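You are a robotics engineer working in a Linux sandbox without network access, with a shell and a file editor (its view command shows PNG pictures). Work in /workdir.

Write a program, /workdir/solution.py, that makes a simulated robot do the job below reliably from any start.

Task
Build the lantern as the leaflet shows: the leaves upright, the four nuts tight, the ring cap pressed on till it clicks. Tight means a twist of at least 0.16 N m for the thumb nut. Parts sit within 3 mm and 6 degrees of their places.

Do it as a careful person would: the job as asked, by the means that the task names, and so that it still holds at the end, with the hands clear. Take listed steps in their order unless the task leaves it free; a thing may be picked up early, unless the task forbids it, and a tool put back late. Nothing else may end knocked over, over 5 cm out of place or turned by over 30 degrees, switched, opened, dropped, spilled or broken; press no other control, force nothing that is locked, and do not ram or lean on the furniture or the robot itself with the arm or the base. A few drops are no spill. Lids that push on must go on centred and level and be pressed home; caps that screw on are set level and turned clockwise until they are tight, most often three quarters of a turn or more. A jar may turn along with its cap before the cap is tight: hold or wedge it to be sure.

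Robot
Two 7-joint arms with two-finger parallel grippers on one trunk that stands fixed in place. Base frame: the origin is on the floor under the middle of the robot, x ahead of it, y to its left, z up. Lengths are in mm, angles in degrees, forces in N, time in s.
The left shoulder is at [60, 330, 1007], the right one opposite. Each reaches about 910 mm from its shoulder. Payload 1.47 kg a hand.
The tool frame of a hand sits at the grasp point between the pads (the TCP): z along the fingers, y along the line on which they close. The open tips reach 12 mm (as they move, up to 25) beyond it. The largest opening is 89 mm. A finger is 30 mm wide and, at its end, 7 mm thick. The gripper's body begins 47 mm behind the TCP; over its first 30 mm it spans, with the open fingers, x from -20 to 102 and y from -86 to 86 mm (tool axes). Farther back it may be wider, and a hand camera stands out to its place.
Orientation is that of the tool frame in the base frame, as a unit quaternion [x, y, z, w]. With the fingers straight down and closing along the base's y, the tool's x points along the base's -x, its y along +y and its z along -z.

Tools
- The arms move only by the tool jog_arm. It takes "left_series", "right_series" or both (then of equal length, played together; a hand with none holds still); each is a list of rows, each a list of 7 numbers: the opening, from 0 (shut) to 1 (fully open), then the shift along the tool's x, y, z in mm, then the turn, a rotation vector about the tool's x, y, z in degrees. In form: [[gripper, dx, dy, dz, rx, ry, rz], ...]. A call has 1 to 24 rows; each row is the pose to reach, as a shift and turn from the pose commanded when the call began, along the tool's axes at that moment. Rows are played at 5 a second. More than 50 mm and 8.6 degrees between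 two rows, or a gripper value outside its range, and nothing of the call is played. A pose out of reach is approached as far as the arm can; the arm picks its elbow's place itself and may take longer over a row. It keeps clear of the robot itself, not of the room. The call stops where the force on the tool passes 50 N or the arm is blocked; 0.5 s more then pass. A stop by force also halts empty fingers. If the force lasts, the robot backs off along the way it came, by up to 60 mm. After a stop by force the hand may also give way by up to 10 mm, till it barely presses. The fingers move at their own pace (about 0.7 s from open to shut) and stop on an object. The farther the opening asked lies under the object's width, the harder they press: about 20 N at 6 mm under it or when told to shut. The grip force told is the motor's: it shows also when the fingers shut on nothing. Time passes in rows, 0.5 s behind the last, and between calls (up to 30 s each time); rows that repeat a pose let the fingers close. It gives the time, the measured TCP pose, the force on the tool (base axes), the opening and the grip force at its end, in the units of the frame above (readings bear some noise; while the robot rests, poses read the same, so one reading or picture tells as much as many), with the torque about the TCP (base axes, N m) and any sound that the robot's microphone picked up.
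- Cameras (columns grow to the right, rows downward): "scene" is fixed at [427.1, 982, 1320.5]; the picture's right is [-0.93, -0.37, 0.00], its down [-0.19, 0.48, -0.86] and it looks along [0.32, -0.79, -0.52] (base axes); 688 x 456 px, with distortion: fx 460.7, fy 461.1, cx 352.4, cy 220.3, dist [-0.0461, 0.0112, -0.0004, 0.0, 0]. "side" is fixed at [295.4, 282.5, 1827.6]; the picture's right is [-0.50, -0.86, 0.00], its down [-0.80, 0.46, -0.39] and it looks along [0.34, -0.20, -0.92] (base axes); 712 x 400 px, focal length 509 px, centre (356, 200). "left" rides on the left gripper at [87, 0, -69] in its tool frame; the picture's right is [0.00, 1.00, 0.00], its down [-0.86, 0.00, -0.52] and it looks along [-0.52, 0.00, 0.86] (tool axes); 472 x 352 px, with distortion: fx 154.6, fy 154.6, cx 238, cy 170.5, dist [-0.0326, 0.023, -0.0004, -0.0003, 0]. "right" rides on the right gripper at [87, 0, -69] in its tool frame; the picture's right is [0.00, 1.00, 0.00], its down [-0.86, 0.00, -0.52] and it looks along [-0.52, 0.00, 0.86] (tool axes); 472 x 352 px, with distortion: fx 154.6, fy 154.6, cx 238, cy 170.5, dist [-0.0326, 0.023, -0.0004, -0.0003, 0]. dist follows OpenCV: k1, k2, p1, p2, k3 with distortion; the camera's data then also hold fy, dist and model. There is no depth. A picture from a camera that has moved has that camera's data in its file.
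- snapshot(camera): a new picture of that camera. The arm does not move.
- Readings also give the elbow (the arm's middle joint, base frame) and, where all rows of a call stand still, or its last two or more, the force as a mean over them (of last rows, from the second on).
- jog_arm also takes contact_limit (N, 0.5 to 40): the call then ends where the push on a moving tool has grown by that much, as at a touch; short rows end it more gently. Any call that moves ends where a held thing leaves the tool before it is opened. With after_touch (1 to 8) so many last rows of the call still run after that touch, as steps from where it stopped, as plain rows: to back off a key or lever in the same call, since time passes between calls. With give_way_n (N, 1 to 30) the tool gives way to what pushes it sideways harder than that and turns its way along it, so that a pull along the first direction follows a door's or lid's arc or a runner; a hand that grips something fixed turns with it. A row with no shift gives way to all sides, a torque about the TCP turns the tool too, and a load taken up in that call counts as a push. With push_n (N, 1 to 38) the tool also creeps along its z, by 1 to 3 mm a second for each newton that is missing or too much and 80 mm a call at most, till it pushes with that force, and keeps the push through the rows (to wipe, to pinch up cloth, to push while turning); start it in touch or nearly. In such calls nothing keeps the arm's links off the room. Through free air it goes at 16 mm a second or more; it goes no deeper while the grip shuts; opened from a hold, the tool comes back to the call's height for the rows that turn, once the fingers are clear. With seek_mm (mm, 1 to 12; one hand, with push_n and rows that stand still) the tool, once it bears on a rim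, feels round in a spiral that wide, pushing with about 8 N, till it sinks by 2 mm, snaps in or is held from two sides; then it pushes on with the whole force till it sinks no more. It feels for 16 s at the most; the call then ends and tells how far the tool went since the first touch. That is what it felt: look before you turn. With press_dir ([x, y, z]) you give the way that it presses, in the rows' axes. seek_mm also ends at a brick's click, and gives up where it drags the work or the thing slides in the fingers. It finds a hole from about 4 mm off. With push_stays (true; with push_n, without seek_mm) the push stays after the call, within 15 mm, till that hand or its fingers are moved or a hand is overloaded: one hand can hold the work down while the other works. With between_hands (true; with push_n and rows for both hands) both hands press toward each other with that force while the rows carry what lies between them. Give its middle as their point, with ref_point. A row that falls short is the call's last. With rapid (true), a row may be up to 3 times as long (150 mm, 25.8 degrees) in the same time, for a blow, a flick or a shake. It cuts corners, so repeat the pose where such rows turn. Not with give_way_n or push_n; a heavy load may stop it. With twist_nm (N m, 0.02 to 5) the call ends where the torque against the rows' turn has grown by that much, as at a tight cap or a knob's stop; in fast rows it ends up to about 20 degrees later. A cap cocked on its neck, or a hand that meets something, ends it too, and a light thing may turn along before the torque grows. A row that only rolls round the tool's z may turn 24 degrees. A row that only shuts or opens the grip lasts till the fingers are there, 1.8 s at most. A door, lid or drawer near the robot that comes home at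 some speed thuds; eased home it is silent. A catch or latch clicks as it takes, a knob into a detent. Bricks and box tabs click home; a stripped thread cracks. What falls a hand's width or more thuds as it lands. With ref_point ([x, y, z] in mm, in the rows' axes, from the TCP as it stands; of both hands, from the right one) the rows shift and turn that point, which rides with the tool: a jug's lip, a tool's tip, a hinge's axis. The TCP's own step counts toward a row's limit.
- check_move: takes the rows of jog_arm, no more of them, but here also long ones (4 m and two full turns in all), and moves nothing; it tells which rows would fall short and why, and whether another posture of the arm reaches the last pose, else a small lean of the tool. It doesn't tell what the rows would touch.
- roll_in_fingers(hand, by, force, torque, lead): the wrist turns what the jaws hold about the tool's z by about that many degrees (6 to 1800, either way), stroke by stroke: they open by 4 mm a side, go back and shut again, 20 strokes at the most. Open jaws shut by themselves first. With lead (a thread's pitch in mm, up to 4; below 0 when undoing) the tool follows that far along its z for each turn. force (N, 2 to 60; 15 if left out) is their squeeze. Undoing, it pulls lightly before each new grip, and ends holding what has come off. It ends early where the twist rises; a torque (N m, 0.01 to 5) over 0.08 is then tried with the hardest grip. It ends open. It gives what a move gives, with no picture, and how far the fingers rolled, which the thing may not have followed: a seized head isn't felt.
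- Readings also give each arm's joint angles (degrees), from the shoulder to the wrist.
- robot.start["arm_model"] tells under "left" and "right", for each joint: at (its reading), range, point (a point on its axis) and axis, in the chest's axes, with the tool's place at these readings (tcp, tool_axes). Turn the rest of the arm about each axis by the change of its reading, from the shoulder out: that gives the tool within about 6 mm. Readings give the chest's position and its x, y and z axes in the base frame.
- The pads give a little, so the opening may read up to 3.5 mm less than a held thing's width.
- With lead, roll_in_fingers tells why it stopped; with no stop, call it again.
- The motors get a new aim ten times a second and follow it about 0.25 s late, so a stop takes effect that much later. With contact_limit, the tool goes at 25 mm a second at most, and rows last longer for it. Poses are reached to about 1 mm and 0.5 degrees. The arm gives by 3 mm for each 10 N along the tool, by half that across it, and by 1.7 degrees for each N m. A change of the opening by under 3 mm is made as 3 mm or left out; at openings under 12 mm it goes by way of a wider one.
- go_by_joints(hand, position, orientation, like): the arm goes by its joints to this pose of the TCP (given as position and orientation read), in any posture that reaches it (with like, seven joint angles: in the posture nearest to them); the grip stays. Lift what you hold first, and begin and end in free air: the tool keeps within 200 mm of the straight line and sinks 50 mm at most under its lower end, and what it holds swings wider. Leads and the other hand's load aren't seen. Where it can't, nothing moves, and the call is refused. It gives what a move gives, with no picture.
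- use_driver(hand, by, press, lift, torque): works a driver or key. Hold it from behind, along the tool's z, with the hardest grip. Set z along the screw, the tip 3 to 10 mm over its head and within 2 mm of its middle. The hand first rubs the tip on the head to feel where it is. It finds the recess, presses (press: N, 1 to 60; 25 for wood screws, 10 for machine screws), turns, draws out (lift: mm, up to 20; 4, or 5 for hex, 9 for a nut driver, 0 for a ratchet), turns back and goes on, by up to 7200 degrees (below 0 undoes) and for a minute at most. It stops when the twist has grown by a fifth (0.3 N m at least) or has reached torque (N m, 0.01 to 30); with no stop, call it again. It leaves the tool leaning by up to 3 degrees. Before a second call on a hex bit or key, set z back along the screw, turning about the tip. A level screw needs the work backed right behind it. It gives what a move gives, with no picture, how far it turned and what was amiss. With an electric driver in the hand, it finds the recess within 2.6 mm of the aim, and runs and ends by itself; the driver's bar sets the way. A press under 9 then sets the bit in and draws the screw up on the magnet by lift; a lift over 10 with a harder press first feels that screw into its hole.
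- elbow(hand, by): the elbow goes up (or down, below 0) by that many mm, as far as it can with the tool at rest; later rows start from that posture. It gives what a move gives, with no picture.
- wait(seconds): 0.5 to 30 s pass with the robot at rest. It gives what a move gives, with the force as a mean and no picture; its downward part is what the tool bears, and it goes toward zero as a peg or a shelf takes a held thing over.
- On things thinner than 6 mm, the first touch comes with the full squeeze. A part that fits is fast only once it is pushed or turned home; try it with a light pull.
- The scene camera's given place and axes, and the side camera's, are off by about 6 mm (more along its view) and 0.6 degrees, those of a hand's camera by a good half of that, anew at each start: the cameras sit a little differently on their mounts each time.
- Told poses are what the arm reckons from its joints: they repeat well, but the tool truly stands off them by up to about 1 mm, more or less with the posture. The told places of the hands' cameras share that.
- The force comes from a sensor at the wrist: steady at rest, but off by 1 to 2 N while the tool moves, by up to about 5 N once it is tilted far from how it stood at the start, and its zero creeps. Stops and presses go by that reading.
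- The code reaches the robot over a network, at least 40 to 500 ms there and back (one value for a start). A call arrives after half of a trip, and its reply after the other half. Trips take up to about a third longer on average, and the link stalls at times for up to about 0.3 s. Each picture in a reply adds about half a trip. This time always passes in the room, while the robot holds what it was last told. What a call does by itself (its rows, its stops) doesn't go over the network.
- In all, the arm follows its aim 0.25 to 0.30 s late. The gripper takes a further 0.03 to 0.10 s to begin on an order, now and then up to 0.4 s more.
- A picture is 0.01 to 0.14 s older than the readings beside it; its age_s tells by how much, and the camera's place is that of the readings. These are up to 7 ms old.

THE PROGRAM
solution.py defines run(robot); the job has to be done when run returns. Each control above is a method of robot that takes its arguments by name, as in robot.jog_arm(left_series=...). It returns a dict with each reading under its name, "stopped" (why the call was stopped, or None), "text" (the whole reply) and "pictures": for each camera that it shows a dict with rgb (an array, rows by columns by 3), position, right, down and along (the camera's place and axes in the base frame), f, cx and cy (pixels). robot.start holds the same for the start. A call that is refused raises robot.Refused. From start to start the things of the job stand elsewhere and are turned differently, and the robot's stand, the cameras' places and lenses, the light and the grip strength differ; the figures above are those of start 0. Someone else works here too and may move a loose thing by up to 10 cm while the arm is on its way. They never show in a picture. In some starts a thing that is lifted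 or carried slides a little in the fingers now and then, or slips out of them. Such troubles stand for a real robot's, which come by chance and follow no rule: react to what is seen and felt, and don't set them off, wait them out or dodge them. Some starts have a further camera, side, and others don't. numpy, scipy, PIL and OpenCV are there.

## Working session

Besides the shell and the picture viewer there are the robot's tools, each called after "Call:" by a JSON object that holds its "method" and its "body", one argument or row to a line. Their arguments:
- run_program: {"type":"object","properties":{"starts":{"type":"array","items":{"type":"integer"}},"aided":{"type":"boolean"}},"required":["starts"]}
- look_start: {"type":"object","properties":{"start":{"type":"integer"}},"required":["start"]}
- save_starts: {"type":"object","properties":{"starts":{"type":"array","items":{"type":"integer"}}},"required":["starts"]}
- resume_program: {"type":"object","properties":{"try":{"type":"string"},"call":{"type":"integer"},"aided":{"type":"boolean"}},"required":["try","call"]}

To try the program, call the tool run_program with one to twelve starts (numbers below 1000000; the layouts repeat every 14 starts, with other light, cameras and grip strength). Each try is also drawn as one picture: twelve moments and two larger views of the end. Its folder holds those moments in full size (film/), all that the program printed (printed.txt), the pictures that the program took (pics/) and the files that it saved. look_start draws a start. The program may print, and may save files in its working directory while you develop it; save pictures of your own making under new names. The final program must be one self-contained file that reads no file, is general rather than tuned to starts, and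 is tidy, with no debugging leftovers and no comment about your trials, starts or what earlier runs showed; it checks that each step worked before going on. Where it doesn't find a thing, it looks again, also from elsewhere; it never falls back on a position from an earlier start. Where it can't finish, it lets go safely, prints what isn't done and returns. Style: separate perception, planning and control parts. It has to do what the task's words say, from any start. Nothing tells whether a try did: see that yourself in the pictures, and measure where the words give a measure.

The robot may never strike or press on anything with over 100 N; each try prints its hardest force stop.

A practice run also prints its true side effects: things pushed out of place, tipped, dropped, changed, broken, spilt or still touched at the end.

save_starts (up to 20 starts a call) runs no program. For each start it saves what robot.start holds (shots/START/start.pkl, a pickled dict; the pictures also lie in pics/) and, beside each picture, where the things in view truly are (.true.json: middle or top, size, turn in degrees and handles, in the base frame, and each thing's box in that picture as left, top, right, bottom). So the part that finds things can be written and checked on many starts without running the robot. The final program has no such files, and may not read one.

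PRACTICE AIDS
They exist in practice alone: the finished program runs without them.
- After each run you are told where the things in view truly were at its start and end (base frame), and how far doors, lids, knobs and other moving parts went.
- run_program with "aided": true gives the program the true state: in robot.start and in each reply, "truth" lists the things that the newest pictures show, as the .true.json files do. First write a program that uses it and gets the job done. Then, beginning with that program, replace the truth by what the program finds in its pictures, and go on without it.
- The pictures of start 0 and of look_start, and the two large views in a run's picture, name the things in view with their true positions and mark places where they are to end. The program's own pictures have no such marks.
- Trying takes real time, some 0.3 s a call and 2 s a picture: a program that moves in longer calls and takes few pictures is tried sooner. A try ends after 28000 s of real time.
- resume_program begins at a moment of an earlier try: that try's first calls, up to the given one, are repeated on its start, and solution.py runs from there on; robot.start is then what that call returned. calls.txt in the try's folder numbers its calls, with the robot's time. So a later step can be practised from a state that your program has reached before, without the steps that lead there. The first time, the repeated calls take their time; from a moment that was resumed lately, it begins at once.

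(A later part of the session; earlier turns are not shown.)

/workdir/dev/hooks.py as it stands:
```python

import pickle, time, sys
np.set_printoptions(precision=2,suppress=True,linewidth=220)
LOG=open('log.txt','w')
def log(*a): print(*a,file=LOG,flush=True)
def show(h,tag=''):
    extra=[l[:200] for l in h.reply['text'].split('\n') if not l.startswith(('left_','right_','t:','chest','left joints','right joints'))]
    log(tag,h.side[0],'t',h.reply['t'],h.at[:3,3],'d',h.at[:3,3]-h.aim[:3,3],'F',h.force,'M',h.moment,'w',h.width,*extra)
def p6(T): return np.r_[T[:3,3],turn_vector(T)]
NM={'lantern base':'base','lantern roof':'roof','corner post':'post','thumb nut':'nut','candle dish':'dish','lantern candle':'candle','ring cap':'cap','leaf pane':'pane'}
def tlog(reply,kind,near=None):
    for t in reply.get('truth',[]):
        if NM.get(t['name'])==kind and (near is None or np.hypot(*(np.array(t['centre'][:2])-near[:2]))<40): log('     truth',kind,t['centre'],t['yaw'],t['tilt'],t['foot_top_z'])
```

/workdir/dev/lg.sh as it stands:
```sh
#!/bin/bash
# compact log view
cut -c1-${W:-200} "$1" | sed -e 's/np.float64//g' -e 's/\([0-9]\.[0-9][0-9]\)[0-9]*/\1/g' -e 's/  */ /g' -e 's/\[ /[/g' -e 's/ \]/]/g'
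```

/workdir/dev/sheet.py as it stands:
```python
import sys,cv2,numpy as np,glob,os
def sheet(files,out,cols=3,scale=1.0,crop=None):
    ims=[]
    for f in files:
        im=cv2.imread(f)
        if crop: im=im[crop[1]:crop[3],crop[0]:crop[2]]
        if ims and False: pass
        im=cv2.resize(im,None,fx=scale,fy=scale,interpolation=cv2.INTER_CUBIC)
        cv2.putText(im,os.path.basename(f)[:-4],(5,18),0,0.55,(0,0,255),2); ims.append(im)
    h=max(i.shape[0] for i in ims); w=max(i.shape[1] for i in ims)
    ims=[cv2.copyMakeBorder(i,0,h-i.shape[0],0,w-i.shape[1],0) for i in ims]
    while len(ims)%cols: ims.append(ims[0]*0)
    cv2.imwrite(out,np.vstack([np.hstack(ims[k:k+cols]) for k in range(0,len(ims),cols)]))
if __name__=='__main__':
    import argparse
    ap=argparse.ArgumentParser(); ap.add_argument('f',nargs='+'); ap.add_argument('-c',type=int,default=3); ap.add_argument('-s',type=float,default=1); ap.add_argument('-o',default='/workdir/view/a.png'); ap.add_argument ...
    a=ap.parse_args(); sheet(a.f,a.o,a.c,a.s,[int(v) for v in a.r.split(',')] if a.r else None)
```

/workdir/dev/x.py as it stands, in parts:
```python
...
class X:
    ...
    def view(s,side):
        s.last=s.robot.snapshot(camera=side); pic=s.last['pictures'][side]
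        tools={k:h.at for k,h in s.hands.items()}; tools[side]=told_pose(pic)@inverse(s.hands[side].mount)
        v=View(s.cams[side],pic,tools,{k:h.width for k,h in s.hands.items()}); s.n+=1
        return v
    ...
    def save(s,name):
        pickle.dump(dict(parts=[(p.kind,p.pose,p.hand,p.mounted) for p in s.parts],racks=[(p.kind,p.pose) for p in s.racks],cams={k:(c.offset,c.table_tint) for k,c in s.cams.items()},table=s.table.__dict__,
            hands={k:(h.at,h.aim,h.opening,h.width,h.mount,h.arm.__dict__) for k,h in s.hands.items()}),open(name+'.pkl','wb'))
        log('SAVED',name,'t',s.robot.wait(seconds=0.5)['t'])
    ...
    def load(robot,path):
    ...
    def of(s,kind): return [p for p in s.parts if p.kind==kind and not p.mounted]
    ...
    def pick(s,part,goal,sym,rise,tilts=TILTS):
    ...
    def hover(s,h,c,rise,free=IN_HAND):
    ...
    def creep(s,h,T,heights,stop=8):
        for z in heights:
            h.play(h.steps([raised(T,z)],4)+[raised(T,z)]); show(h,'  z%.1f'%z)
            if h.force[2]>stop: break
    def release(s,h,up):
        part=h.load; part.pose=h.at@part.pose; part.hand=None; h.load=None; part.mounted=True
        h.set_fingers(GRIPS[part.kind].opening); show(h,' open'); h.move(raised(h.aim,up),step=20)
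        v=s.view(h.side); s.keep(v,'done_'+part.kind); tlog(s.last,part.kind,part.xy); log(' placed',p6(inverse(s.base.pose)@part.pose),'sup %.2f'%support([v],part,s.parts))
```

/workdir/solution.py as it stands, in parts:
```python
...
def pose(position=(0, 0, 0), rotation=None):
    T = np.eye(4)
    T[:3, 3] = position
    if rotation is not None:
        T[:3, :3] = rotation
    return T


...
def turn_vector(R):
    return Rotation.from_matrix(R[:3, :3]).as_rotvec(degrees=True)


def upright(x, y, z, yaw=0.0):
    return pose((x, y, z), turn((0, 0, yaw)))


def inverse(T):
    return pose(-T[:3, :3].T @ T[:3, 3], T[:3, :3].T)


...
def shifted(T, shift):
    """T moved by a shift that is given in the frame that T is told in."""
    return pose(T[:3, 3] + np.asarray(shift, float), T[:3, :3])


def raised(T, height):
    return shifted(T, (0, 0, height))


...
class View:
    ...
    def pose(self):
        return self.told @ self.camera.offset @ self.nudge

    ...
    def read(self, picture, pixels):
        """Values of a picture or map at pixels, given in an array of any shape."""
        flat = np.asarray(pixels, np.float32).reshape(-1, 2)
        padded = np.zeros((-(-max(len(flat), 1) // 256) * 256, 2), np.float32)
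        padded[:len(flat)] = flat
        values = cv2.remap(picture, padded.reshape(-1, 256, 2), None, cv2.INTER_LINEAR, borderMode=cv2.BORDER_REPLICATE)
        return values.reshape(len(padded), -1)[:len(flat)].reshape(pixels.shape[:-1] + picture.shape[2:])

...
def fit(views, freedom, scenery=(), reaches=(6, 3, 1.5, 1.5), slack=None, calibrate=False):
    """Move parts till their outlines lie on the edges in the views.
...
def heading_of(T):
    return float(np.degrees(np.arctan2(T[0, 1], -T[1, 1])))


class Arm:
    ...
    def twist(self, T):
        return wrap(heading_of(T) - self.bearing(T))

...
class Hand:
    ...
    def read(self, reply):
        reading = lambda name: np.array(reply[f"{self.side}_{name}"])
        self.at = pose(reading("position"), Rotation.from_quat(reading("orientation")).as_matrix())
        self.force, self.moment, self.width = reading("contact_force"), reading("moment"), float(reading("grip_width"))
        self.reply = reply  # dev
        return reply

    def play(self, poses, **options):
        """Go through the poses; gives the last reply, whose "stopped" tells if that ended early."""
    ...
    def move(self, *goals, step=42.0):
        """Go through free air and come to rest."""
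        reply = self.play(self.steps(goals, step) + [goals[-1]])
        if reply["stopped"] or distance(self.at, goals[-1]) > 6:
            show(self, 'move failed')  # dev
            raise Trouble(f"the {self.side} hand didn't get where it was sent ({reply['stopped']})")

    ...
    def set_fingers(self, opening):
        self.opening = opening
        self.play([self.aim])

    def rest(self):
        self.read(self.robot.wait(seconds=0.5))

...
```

Call:
{"method": "resume_program", "body": {
  "try": "008_start7",
  "call": 153,
  "aided": true
}}

```text
start 7: the program ran to its end; ended at 370 s after 44 calls; force stops 0; side effects: ln nut3 is still touched; picture: runs/010_start7/film.png
truly, at the start (base frame, mm): lantern base middle [596.0, -64.0, 822.0], turned 166.0 degrees; candle dish middle [735.0, 649.0, 750.0], turned 121.0 degrees; lantern candle middle [767.0, 238.0, 778.0], turned 160.0 degrees; corner post middle [655.0, -220.0, 808.0], turned 58.0 degrees; leaf pane middle [680.0, 511.0, 805.0], turned 0.0 degrees; corner post middle [620.0, -276.0, 808.0], turned 58.0 degrees; leaf pane middle [680.0, 463.0, 805.0], turned 0.0 degrees; corner post middle [718.0, -259.0, 808.0], turned 58.0 degrees; leaf pane middle [680.0, 415.0, 805.0], turned 0.0 degrees; corner post middle [683.0, -315.0, 808.0], turned 58.0 degrees; leaf pane middle [680.0, 367.0, 805.0], turned 0.0 degrees; lantern roof middle [843.0, -38.0, 774.0], turned -55.0 degrees; ring cap middle [537.0, 398.0, 767.0], turned 50.0 degrees; thumb nut middle [592.0, 90.0, 748.0], turned 27.0 degrees; thumb nut middle [705.0, 240.0, 748.0], turned 62.0 degrees; thumb nut middle [550.0, 320.0, 748.0], turned 6.0 degrees
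truly, at the end (base frame, mm): lantern base middle [596.0, -64.0, 822.0], turned 166.0 degrees; candle dish middle [597.0, -64.0, 767.0], turned 106.0 degrees; lantern candle middle [597.0, -64.0, 799.0], turned 146.0 degrees; corner post middle [666.0, -22.0, 819.0], turned 166.0 degrees; leaf pane middle [680.0, 511.0, 805.0], turned 0.0 degrees; corner post middle [639.0, -134.0, 819.0], turned 76.0 degrees; leaf pane middle [680.0, 463.0, 805.0], turned 0.0 degrees; corner post middle [526.0, -106.0, 819.0], turned -14.0 degrees; leaf pane middle [680.0, 415.0, 805.0], turned 0.0 degrees; corner post middle [554.0, 7.0, 819.0], turned -104.0 degrees; leaf pane middle [680.0, 367.0, 805.0], turned 0.0 degrees; lantern roof middle [596.0, -63.0, 916.0], turned -14.0 degrees; ring cap middle [537.0, 398.0, 767.0], turned 50.0 degrees; thumb nut middle [592.0, 90.0, 748.0], turned 27.0 degrees; thumb nut middle [705.0, 240.0, 748.0], turned 62.0 degrees; thumb nut middle [550.0, 320.0, 748.0], turned 6.0 degrees
```

```bash
cd /workdir; dev/lg.sh runs/010_start7/log.txt | grep -v -E "shut|touched|down"; python dev/sheet.py $(ls runs/010_start7/pics/*.png | tail -6) -c 3 -s 1.15; grep -n wait runs/010_start7/calls.txt | cut -c1-80; tail -1 runs/010_start7/calls.txt
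```

```text
PLAN roof ('right', (24.44), 20.08, 61.10, 41.99) 0.2s
 look [843.59 -37.58 740. -0. 0. 35.11] moved [-0.25 0.32 0.] sup 0.84
 truth roof [843.0, -38.0, 774.0] -55.0 0 [740.0, 808.0]
 lifted r t 312.8 [833.2 -41. 827.7] d [-0.99 0.02 -0.35] F [0.4 0.2 -2.4] M [-0.02 0.07 -0.02] w 36.0
 hover base d [0. 0. 0. 0. 0. 0.] sup 0.00 part d [-6.45 0.99 4.26 -0.14 -0.09 0.31] sup 0.76
 truth roof [594.0, -66.0, 943.0] -14.0 0 [909.0, 978.0]
 z23.0 r t 318.6 [591.1 -70.8 974.9] d [-0.3 -0.33 -0.63] F [0.3 0.2 -2.4] M [-0.02 0.05 0.01] w 36.0
 z21.0 r t 319.7 [591.1 -70.5 973.3] d [-0.3 -0.03 -0.23] F [0.1 0.1 -2.3] M [-0.02 0.04 0.] w 36.0
 z19.0 r t 320.7 [591.4 -70.6 971.7] d [-0. -0.13 0.17] F [1. 0.1 -2.1] M [-0.07 0.01 0.03] w 36.0
 z17.0 r t 321.7 [591.6 -70.6 969.9] d [0.2 -0.13 0.37] F [0.5 -0.1 -2.3] M [-0.05 0.03 0.03] w 36.0
 z15.0 r t 322.7 [591.5 -70.8 967.2] d [0.1 -0.33 -0.33] F [1.1 -0.1 -2.] M [-0.04 0.02 0.06] w 36.0
 z10.0 r t 323.9 [591.6 -70.4 962.5] d [0.2 0.07 -0.03] F [0.5 -0.1 -2.3] M [-0.05 0.01 0.03] w 36.0
 z4.0 r t 325.2 [591.1 -70.6 957.3] d [-0.3 -0.13 0.77] F [1.7 0.1 -1.7] M [-0.08 -0.07 0.07] w 36.0
 z2.0 r t 326.2 [591.6 -70.4 955.3] d [0.2 0.07 0.77] F [1.3 0.4 -1.] M [-0.07 0.02 0.03] w 36.0
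 z0.0 r t 327.2 [591.8 -70.5 953.1] d [0.4 -0.03 0.57] F [2.4 0.1 -0.3] M [-0.05 0.04 0.08] w 36.0
 z-2.0 r t 328.2 [591.8 -70.5 953.1] d [0.4 -0.03 2.57] F [2. -0.7 2.9] M [-0.03 0.1 0.08] w 36.0
 open r t 329.6 [591.7 -70.5 953.1] d [0.3 -0.03 2.57] F [0.3 0.2 0.1] M [-0.01 0.05 0.01] w 60.5
 truth roof [596.0, -64.0, 916.0] -14.0 0 [882.0, 950.0]
 placed [0.37 -0.31 142.6 0.04 -0.24 0.23] sup 0.78
SAVED roof t 332.4
=====
PLAN nut ('left', (17.62), 8.03e-13, -28.89, 0.0) 0.3s
 look [602.38 267.78 740. -0. -0. 0.] moved [0.33 0.12 0.] sup 0.84
 lifted l t 350.6 [602.3 268.1 793.6] d [-0.08 0.32 0.16] F [-0.2 -0.1 -0.3] M [0.02 -0.03 0.01] w 23.7
 hover base d [-0.15 -0.03 0. 0. -0. 0.01] sup 0.00 part d [-2.68 0.07 1.13 -0.02 0.21 -0.] sup 1.00
SAVED nut t 356.5
T [556.18 4.96 921.56 -174.24 44.88 0.31]
 z14.0 l t 357.9 [555.9 5.4 935.7] d [-0.28 0.44 0.14] F [-0.2 0.2 -0.1] M [-0.02 -0.03 0.01] w 23.7
 z12.0 l t 358.9 [555.9 5.3 933.3] d [-0.28 0.34 -0.26] F [0. 0.2 -0.2] M [-0.02 -0.01 0.01] w 23.7
 z11.0 l t 359.9 [555.9 5.3 933.2] d [-0.28 0.34 0.64] F [-0.1 0.1 -0.1] M [-0.02 -0.02 0.02] w 23.7
 z10.0 l t 360.9 [555.8 5.3 931.7] d [-0.38 0.34 0.14] F [-0.2 0. -0.1] M [0.01 -0.04 0.02] w 23.7
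 z9.0 l t 362.1 [555.7 5.4 930.7] d [-0.48 0.44 0.14] F [-0.3 0.2 0.] M [-0.01 -0.05 0.02] w 23.7
 z8.0 l t 363.1 [555.6 5.2 930.3] d [-0.58 0.24 0.74] F [-0.9 0.1 1.5] M [-0.02 -0.02 0.01] w 23.7
 z7.0 l t 364.9 [555.6 5.3 929.3] d [-0.58 0.34 0.74] F [-0.5 0.4 -0.3] M [-0.04 -0.06 0.02] w 23.1
 z6.0 l t 366.7 [555.6 5.2 928.1] d [-0.58 0.24 0.54] F [-0.2 0.2 -0.3] M [-0.03 -0.03 0.01] w 23.1
 z5.0 l t 367.8 [555.6 5.5 926.7] d [-0.58 0.54 0.14] F [-0.1 0.1 -0.9] M [-0.02 -0.04 0.01] w 22.8
 z4.0 l t 368.9 [555.6 5.5 926.7] d [-0.58 0.54 1.14] F [-1. 0.4 1.7] M [0.02 0. 0.04] w 22.8
 z3.0 l t 369.9 [555.6 5.5 926.6] d [-0.58 0.54 2.04] F [-0.2 0.1 2.6] M [0. 0.03 0.04] w 22.8
153:153 300.9 s wait
175:175 332.4 s wait
185:185 356.5 s wait
197 369.9 s snapshot
```

View /workdir/view/a.png

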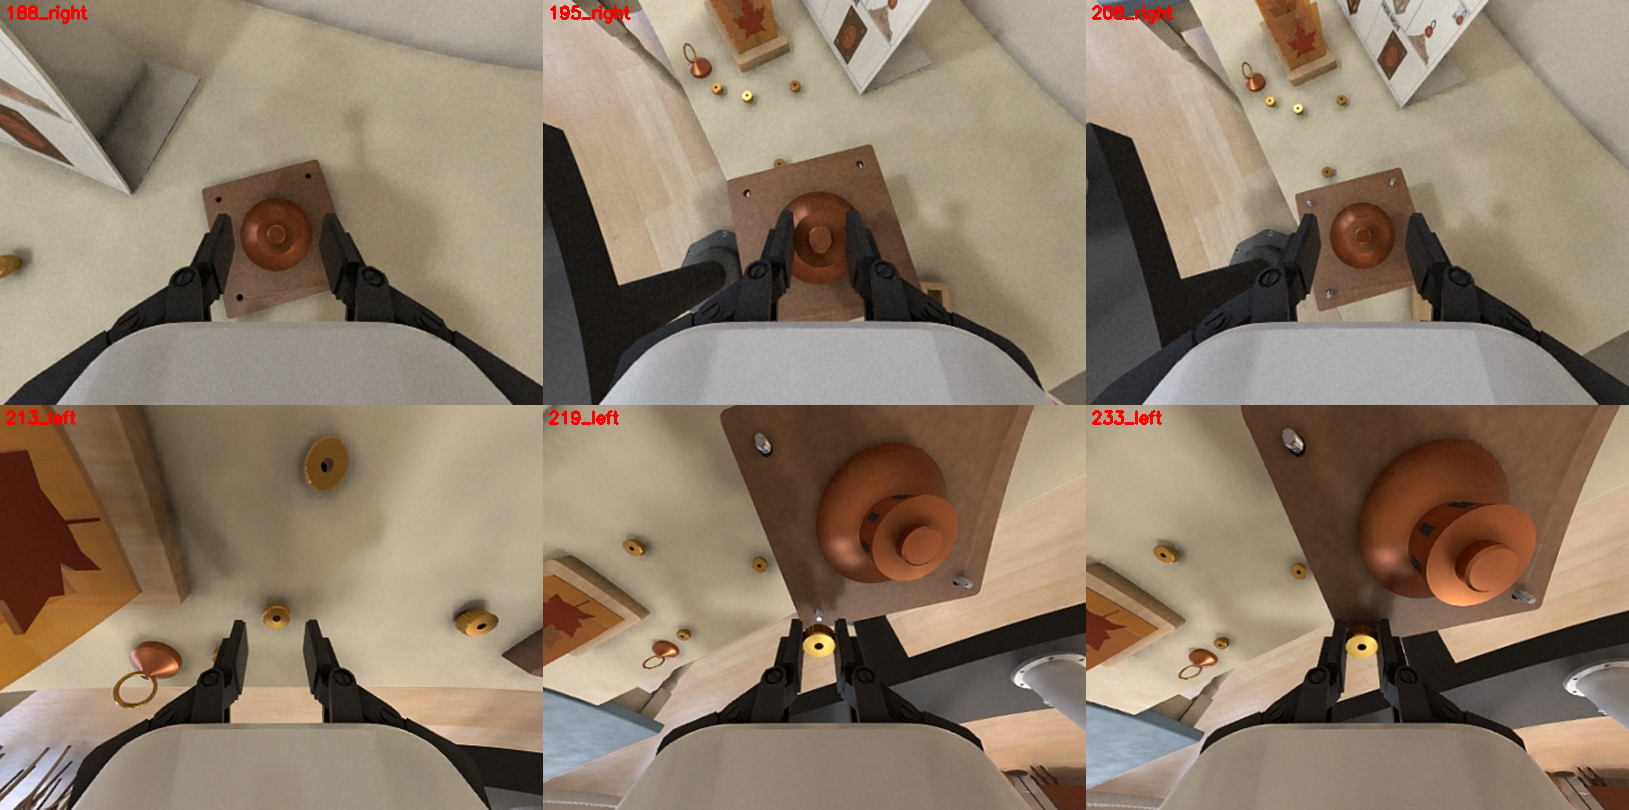

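```bash
cd /workdir && cat > dev/e5.py <<'E'
def run(robot):
    s=X.load(robot,'/workdir/runs/010_start7/nut.pkl'); h=s.hands['left']; h.rest(); h.aim=shifted(h.at,(0,0,-2)); show(h,'start')
    for k in range(8):
        r=h.read(robot.roll_in_fingers(hand='left',by=360,force=15,torque=0.25,lead=1.0)); show(h,'roll'); log('   heading',heading_of(h.at),r['stopped'],{k:v for k,v in r.items() if not k.startswith(('left','right','chest','text','truth','pictures'))})
        s.view('left')
        if k==0: log(r['text'])
        if r['stopped']: break
    s.save('rolled')
E
cat src/*.py dev/hooks.py dev/x.py dev/e5.py > solution.py
```

```text
(no output)
```

Call:
{"method": "resume_program", "body": {
  "try": "010_start7",
  "call": 197,
  "aided": true
}}

```text
start 7: the program ran to its end; ended at 546 s after 16 calls; force stops 0; side effects: none; picture: runs/011_start7/film.png
truly, at the start (base frame, mm): lantern base middle [596.0, -64.0, 822.0], turned 166.0 degrees; candle dish middle [735.0, 649.0, 750.0], turned 121.0 degrees; lantern candle middle [767.0, 238.0, 778.0], turned 160.0 degrees; corner post middle [655.0, -220.0, 808.0], turned 58.0 degrees; leaf pane middle [680.0, 511.0, 805.0], turned 0.0 degrees; corner post middle [620.0, -276.0, 808.0], turned 58.0 degrees; leaf pane middle [680.0, 463.0, 805.0], turned 0.0 degrees; corner post middle [718.0, -259.0, 808.0], turned 58.0 degrees; leaf pane middle [680.0, 415.0, 805.0], turned 0.0 degrees; corner post middle [683.0, -315.0, 808.0], turned 58.0 degrees; leaf pane middle [680.0, 367.0, 805.0], turned 0.0 degrees; lantern roof middle [843.0, -38.0, 774.0], turned -55.0 degrees; ring cap middle [537.0, 398.0, 767.0], turned 50.0 degrees; thumb nut middle [592.0, 90.0,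 748.0], turned 27.0 degrees; thumb nut middle [705.0, 240.0, 748.0], turned 62.0 degrees; thumb nut middle [550.0, 320.0, 748.0], turned 6.0 degrees
truly, at the end (base frame, mm): lantern base middle [595.0, -63.0, 822.0], turned 166.0 degrees; candle dish middle [596.0, -63.0, 767.0], turned 106.0 degrees; lantern candle middle [596.0, -64.0, 799.0], turned 146.0 degrees; corner post middle [665.0, -21.0, 819.0], turned 166.0 degrees; leaf pane middle [680.0, 511.0, 805.0], turned 0.0 degrees; corner post middle [638.0, -133.0, 819.0], turned 76.0 degrees; leaf pane middle [680.0, 463.0, 805.0], turned 0.0 degrees; corner post middle [525.0, -106.0, 819.0], turned -14.0 degrees; leaf pane middle [680.0, 415.0, 805.0], turned 0.0 degrees; corner post middle [553.0, 7.0, 819.0], turned -104.0 degrees; leaf pane middle [680.0, 367.0, 805.0], turned 0.0 degrees; lantern roof middle [594.0, -63.0, 916.0], turned -14.0 degrees; ring cap middle [537.0, 398.0, 767.0], turned 50.0 degrees; thumb nut middle [592.0, 90.0, 748.0], turned 27.0 degrees; thumb nut middle [705.0, 240.0, 748.0], turned 62.0 degrees; thumb nut middle [550.0, 320.0, 748.0], turned 6.0 degrees
```

```bash
cd /workdir; W=420 dev/lg.sh runs/011_start7/log.txt | grep -v -E "^(right|chest|left_)"; python dev/sheet.py $(ls runs/011_start7/pics/*.png | tail -6) -c 6 -s 2.2 -r 180,130,300,260; tail -1 runs/011_start7/calls.txt
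```

```text
start l t 371.0 [555.6 5.1 926.4] d [0. 0. 2.] F [-0.2 0. 2.6] M [0. 0.02 0.04] w 22.8
roll l t 398.4 [553.5 5.9 925.7] d [-2.1 0.8 1.3] F [-0.1 0.1 0.1] M [-0.01 -0.02 0.02] w 35.2 fingers rolled: 360.0 strokes: 4
 heading -28.96 None {'stopped': None, 't': 398.4, 'fingers rolled': 360.0, 'strokes': 4}
t: 398.4
fingers rolled: 360.0
strokes: 4
roll l t 426.5 [552.6 6.5 924.8] d [-3. 1.4 0.4] F [-0.2 0. 0.2] M [0. -0.04 0.02] w 35.2 fingers rolled: 360.0 strokes: 4
 heading -28.70 None {'stopped': None, 't': 426.5, 'fingers rolled': 360.0, 'strokes': 4}
roll l t 445.1 [553.7 6.1 923.7] d [-1.9 1. -0.7] F [-0.1 0.1 0.] M [0. -0.02 0.02] w 35.2 fingers rolled: 360.0 strokes: 3
 heading 150.67 None {'stopped': None, 't': 445.1, 'fingers rolled': 360.0, 'strokes': 3}
roll l t 471.4 [552.9 6.2 922.7] d [-2.7 1.1 -1.7] F [-0.3 0.1 0.1] M [-0.01 -0.05 0.02] w 35.2 fingers rolled: 360.0 strokes: 3
 heading 150.67 None {'stopped': None, 't': 471.4, 'fingers rolled': 360.0, 'strokes': 3}
roll l t 498.7 [553. 6.1 921.7] d [-2.6 1. -2.7] F [-0.2 0.2 -0.1] M [-0.02 -0.03 0.02] w 35.2 fingers rolled: 360.0 strokes: 3
 heading 150.81 None {'stopped': None, 't': 498.7, 'fingers rolled': 360.0, 'strokes': 3}
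roll l t 525.7 [553.2 6. 921.] d [-2.4 0.9 -3.4] F [-0.3 -0.1 0.] M [0.02 -0.04 0.02] w 35.2 fingers rolled: 360.0 strokes: 3
 heading 151.03 None {'stopped': None, 't': 525.7, 'fingers rolled': 360.0, 'strokes': 3}
roll l t 544.9 [553.2 6.1 921.2] d [-2.4 1. -3.2] F [-0.3 -0.3 -0.1] M [0.06 -0.05 0.01] w 35.2 fingers rolled: 10.0 strokes: 2 stopped: the twist at the wrist rose to the torque asked for
 heading -50.31 the twist at the wrist rose to the torque asked for {'stopped': 'the twist at the wrist rose to the torque asked for', 't': 544.9, 'fingers rolled': 10.0, 'strokes': 2}
SAVED rolled t 546.1
213 546.1 s wait
```

View /workdir/view/a.png

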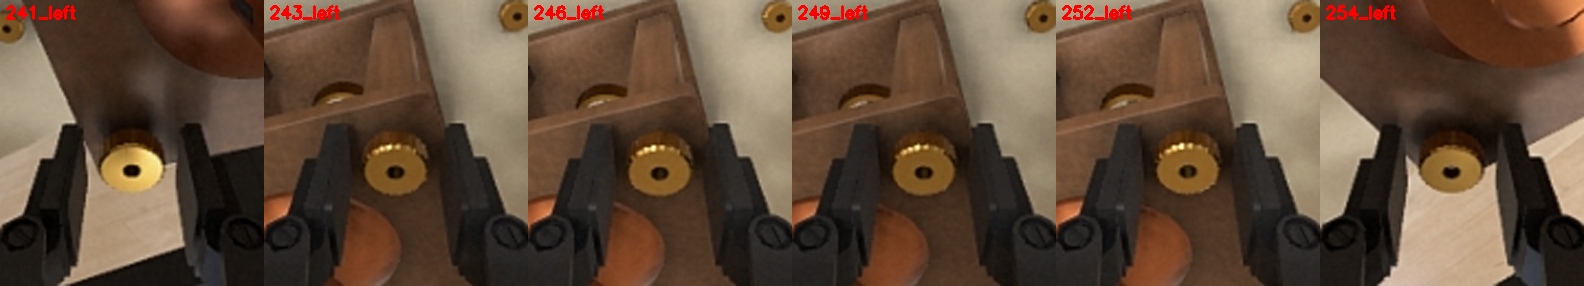

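```bash
cd /workdir
cat > dev/e6.py <<'E'
def run(robot):
    s=X.load(robot,'/workdir/runs/011_start7/rolled.pkl'); h=s.hands['left']; h.rest(); h.aim=h.at; show(h,'start'); log(h.reply['left_joint angles'],h.arm.low,h.arm.high,h.arm.twist(h.at))
    h.load.pose=s.base.pose@upright(58,58,152); h.load.hand=None; h.load.mounted=True; h.load=None
    h.set_fingers(0); show(h,'shut'); T=h.aim
    for a in (1,2,3,4,6,8,10,13,16):
        G=T@upright(0,0,0,a); h.play([G,G,G]); show(h,'turn %d %.1f'%(a,turn_vector(inverse(T)@h.at)[2]))
        if abs(h.moment[2])>0.33: break
    h.set_fingers(40); show(h,'open'); h.move(raised(h.aim,80))
    roof=[p for p in s.parts if p.kind=='roof'][0]
    v=s.view('left'); fit([v],{roof:(3,3,0,0,0,2)},s.parts); log('roof',p6(roof.pose)); tlog(s.last,'roof'); s.base.pose=raised(roof.pose,-142)
    seat=s.base.pose@upright(0,0,202)
    h,c=s.pick(s.of('cap')[0],seat,15,25,(0,))
    T=s.hover(h,c,25); s.save('cap'); log('T',p6(T)); s.creep(h,T,(12,10,8,7,6,5,4,3,2,1,0,-2,-4,-6,-8,-10,-12,-14,-16,-18),32); s.view(h.side); tlog(s.last,'cap')
    h.play([T]); s.release(h,70)
E
cat src/*.py dev/hooks.py dev/x.py dev/e6.py > solution.py
```

```text
(no output)
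```

Call:
{"method": "resume_program", "body": {
  "try": "011_start7",
  "call": 213,
  "aided": true
}}

```text
start 7: the program ran to its end; ended at 611 s after 50 calls; force stops 0; side effects: none; picture: runs/012_start7/film.png
truly, at the start (base frame, mm): lantern base middle [596.0, -64.0, 822.0], turned 166.0 degrees; candle dish middle [735.0, 649.0, 750.0], turned 121.0 degrees; lantern candle middle [767.0, 238.0, 778.0], turned 160.0 degrees; corner post middle [655.0, -220.0, 808.0], turned 58.0 degrees; leaf pane middle [680.0, 511.0, 805.0], turned 0.0 degrees; corner post middle [620.0, -276.0, 808.0], turned 58.0 degrees; leaf pane middle [680.0, 463.0, 805.0], turned 0.0 degrees; corner post middle [718.0, -259.0, 808.0], turned 58.0 degrees; leaf pane middle [680.0, 415.0, 805.0], turned 0.0 degrees; corner post middle [683.0, -315.0, 808.0], turned 58.0 degrees; leaf pane middle [680.0, 367.0, 805.0], turned 0.0 degrees; lantern roof middle [843.0, -38.0, 774.0], turned -55.0 degrees; ring cap middle [537.0, 398.0, 767.0], turned 50.0 degrees; thumb nut middle [592.0, 90.0, 748.0], turned 27.0 degrees; thumb nut middle [705.0, 240.0, 748.0], turned 62.0 degrees; thumb nut middle [550.0, 320.0, 748.0], turned 6.0 degrees
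truly, at the end (base frame, mm): lantern base middle [595.0, -63.0, 822.0], turned 166.0 degrees; candle dish middle [596.0, -63.0, 767.0], turned 106.0 degrees; lantern candle middle [596.0, -64.0, 799.0], turned 146.0 degrees; corner post middle [665.0, -21.0, 819.0], turned 166.0 degrees; leaf pane middle [680.0, 511.0, 805.0], turned 0.0 degrees; corner post middle [638.0, -133.0, 819.0], turned 76.0 degrees; leaf pane middle [680.0, 463.0, 805.0], turned 0.0 degrees; corner post middle [525.0, -106.0, 819.0], turned -14.0 degrees; leaf pane middle [680.0, 415.0, 805.0], turned 0.0 degrees; corner post middle [553.0, 7.0, 819.0], turned -104.0 degrees; leaf pane middle [680.0, 367.0, 805.0], turned 0.0 degrees; lantern roof middle [595.0, -63.0, 916.0], turned -14.0 degrees; ring cap middle [595.0, -63.0, 969.0], turned -64.0 degrees; thumb nut middle [592.0, 90.0, 748.0], turned 27.0 degrees; thumb nut middle [705.0, 240.0, 748.0], turned 62.0 degrees; thumb nut middle [550.0, 320.0, 748.0], turned 6.0 degrees
```

```bash
cd /workdir; W=300 dev/lg.sh runs/012_start7/log.txt; python dev/sheet.py $(ls runs/012_start7/pics/*.png | tail -5) -c 5 -s 1.3 -r 110,60,360,290; tail -1 runs/012_start7/calls.txt
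```

```text
start l t 547.1 [553. 5.9 921.4] d [0. 0. 0.] F [-0.2 -0.3 -0.1] M [0.06 -0.03 0.01] w 35.2
[22.4, 26.9, 14.0, 89.0, -7.6, 66.3, -12.1] [-175. -116. -175. -3. -175. -95. -175.] [175. 118. 175. 181. 175. 178. 175.] -16.98
shut l t 548.1 [553. 5.9 921.4] d [0. 0. 0.] F [0.2 -0.6 0.] M [0.08 -0.03 0.02] w 22.8
turn 1 0.6 l t 549.4 [553. 5.9 921.4] d [0. 0. 0.] F [-0.2 -0.1 -0.3] M [0.11 -0.05 0.1] w 22.8
turn 2 1.4 l t 550.6 [553. 5.9 921.4] d [0. 0. 0.] F [-0.4 -0.1 -0.2] M [0. -0.02 0.17] w 22.8
turn 3 2.4 l t 551.8 [553. 5.8 921.4] d [0. -0.1 0.] F [0.1 -0.3 -0.2] M [0.02 0.07 0.18] w 22.8
turn 4 3.3 l t 553.0 [553. 5.8 921.4] d [0. -0.1 0.] F [0.1 -0.4 -0.1] M [0.05 0.05 0.23] w 23.1
turn 6 5.2 l t 554.2 [553. 5.8 921.4] d [0. -0.1 0.] F [-1.1 -0.3 0.6] M [0.04 0.04 0.23] w 23.1
turn 8 7.4 l t 555.4 [553. 5.9 921.4] d [0. 0. 0.] F [0.3 -1. -0.1] M [0.08 -0.02 0.22] w 23.1
turn 10 9.4 l t 556.6 [553. 5.9 921.4] d [0. 0. 0.] F [-0.8 -0.3 0.2] M [0.05 -0.01 0.23] w 23.7
turn 13 12.5 l t 557.9 [552.9 5.9 921.4] d [-0.1 0. 0.] F [-0.8 0.2 0.6] M [0.04 0.04 0.17] w 23.7
turn 16 15.5 l t 559.1 [553. 5.8 921.3] d [0. -0.1 -0.1] F [-0.6 -0.2 -0.1] M [0.04 -0.04 0.17] w 24.1
open l t 560.1 [553. 5.8 921.4] d [0. -0.1 0.] F [-0.1 -0.5 0.] M [0.08 -0.03 0.01] w 40.0
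roof [595.32 -62.86 882.6 0.2 -0.18 75.88]
 truth roof [594.0, -63.0, 916.0] -14.0 0 [882.0, 950.0]
PLAN cap ('left', (14.42), 74.99, -29.11, 0.0) 0.2s
 look [537.85 398.61 740. 0. 0. -0.] moved [-0. 0.2 0.] sup 1.00
 truth cap [537.0, 398.0, 767.0] 50.0 0 [740.0, 795.0]
 touched False
 down l t 573.5 [536.7 398.8 764.4] d [-1.15 0.19 -0.19] F [-0.2 -0.1 0.1] M [0.02 -0.02 0.02] w 69.9
 shut l t 575.1 [536.8 398.8 764.6] d [-1.05 0.19 0.01] F [0.1 -0.1 0.] M [0.03 -0.02 0.02] w 49.7
 lifted l t 576.5 [536.5 398.5 789.3] d [-1.35 -0.11 -0.29] F [-0.1 -0.2 -0.3] M [0.04 -0.02 0.01] w 49.7
 hover base d [-0.01 -0.6 0. 0. 0. 0.11] sup 0.95 part d [-0.78 0.02 0.16 -0. -0.29 -0.] sup 0.56
 truth cap [595.0, -63.0, 995.0] -54.0 1 [967.0, 1022.0]
SAVED cap t 585.0
T [596.51 -64.35 967.35 -174.1 45.04 -0.37]
 z12.0 l t 586.6 [596.6 -63.7 979.2] d [0.09 0.65 -0.15] F [-0.2 -0.3 -0.4] M [0.05 -0.03 0.02] w 49.7
 z10.0 l t 587.6 [596.6 -63.7 977.1] d [0.09 0.65 -0.25] F [0. -0.2 -0.5] M [0.03 0. 0.02] w 49.7
 z8.0 l t 588.7 [596.5 -64. 975.6] d [-0.01 0.35 0.25] F [-0.1 -0.3 -0.4] M [0.04 -0.02 0.02] w 49.7
 z7.0 l t 589.7 [596.8 -63.9 974.5] d [0.29 0.45 0.15] F [0. -0.2 -0.3] M [0.04 0. 0.02] w 49.7
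 z6.0 l t 590.7 [596.5 -63.9 974.2] d [-0.01 0.45 0.85] F [-0.6 0.1 1.3] M [0.02 0.02 0.02] w 49.7
 z5.0 l t 591.7 [596. -64.1 973.4] d [-0.51 0.25 1.05] F [-1. -0.1 2.1] M [0.05 0.01 0.02] w 49.7
 z4.0 l t 592.7 [596.1 -64.2 973.1] d [-0.41 0.15 1.75] F [-2.6 1. 3.4] M [0.08 0.07 0.02] w 49.7
 z3.0 l t 593.7 [595.9 -64.2 972.4] d [-0.61 0.15 2.05] F [-3.6 0.3 4.2] M [0.07 0.1 0.04] w 49.7
 z2.0 l t 594.8 [596.2 -64.6 971.7] d [-0.31 -0.25 2.35] F [-2.9 0. 4.] M [0.09 0.08 0.03] w 49.7
 z1.0 l t 595.8 [596.2 -64.4 971.6] d [-0.31 -0.05 3.25] F [-2.3 -0.4 4.6] M [0.08 0.04 0.03] w 49.7
 z0.0 l t 596.8 [596. -64.4 971.4] d [-0.51 -0.05 4.05] F [-2.7 1.2 5.8] M [0.07 0.05 0.02] w 49.7
 z-2.0 l t 598.4 [596.9 -64.4 966.] d [0.39 -0.05 0.65] F [-0.1 -0.7 2.5] M [0.03 -0.01 0.01] w 47.6 heard: snap
 z-4.0 l t 599.4 [596.9 -64.4 966.] d [0.39 -0.05 2.65] F [-0.4 -0.5 3.8] M [0.04 0. 0.02] w 47.6
 z-6.0 l t 600.4 [596.9 -64.4 966.] d [0.39 -0.05 4.65] F [-0.7 -0.2 6.3] M [0.1 0.05 0.01] w 47.6
 z-8.0 l t 601.5 [596.8 -64.4 965.9] d [0.29 -0.05 6.55] F [-1. 0.2 8.7] M [0.11 0.09 0.01] w 47.6
 z-10.0 l t 602.5 [596.8 -64.4 965.9] d [0.29 -0.05 8.55] F [-1.8 0.9 11.3] M [0.12 0.08 0.01] w 47.6
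 z-12.0 l t 603.5 [596.8 -64.4 965.9] d [0.29 -0.05 10.55] F [-2.9 1.7 13.8] M [0.14 0.08 0.02] w 47.6
 z-14.0 l t 604.5 [596.8 -64.4 965.9] d [0.29 -0.05 12.55] F [-4.2 2.8 16.2] M [0.14 0.08 0.03] w 47.6
 z-16.0 l t 605.5 [597.1 -64.3 965.4] d [0.59 0.05 14.05] F [-4.9 3.3 17.8] M [0.15 0.09 0.04] w 47.6
 z-18.0 l t 606.5 [597.3 -64.6 964.4] d [0.79 -0.25 15.05] F [-3. 2.3 18.9] M [0.08 0.08 0.06] w 47.6
 truth cap [595.0, -63.0, 969.0] -64.0 0 [942.0, 997.0]
 open l t 609.1 [597.4 -64.6 964.3] d [0.89 -0.25 -3.05] F [-0.2 -0.2 0.1] M [0.03 -0.03 0.02] w 69.9
 truth cap [595.0, -63.0, 969.0] -64.0 0 [942.0, 997.0]
 placed [-0.17 -1.09 199.05 -0.1 -0.53 -179.59] sup 0.34
263 610.9 s snapshot
```

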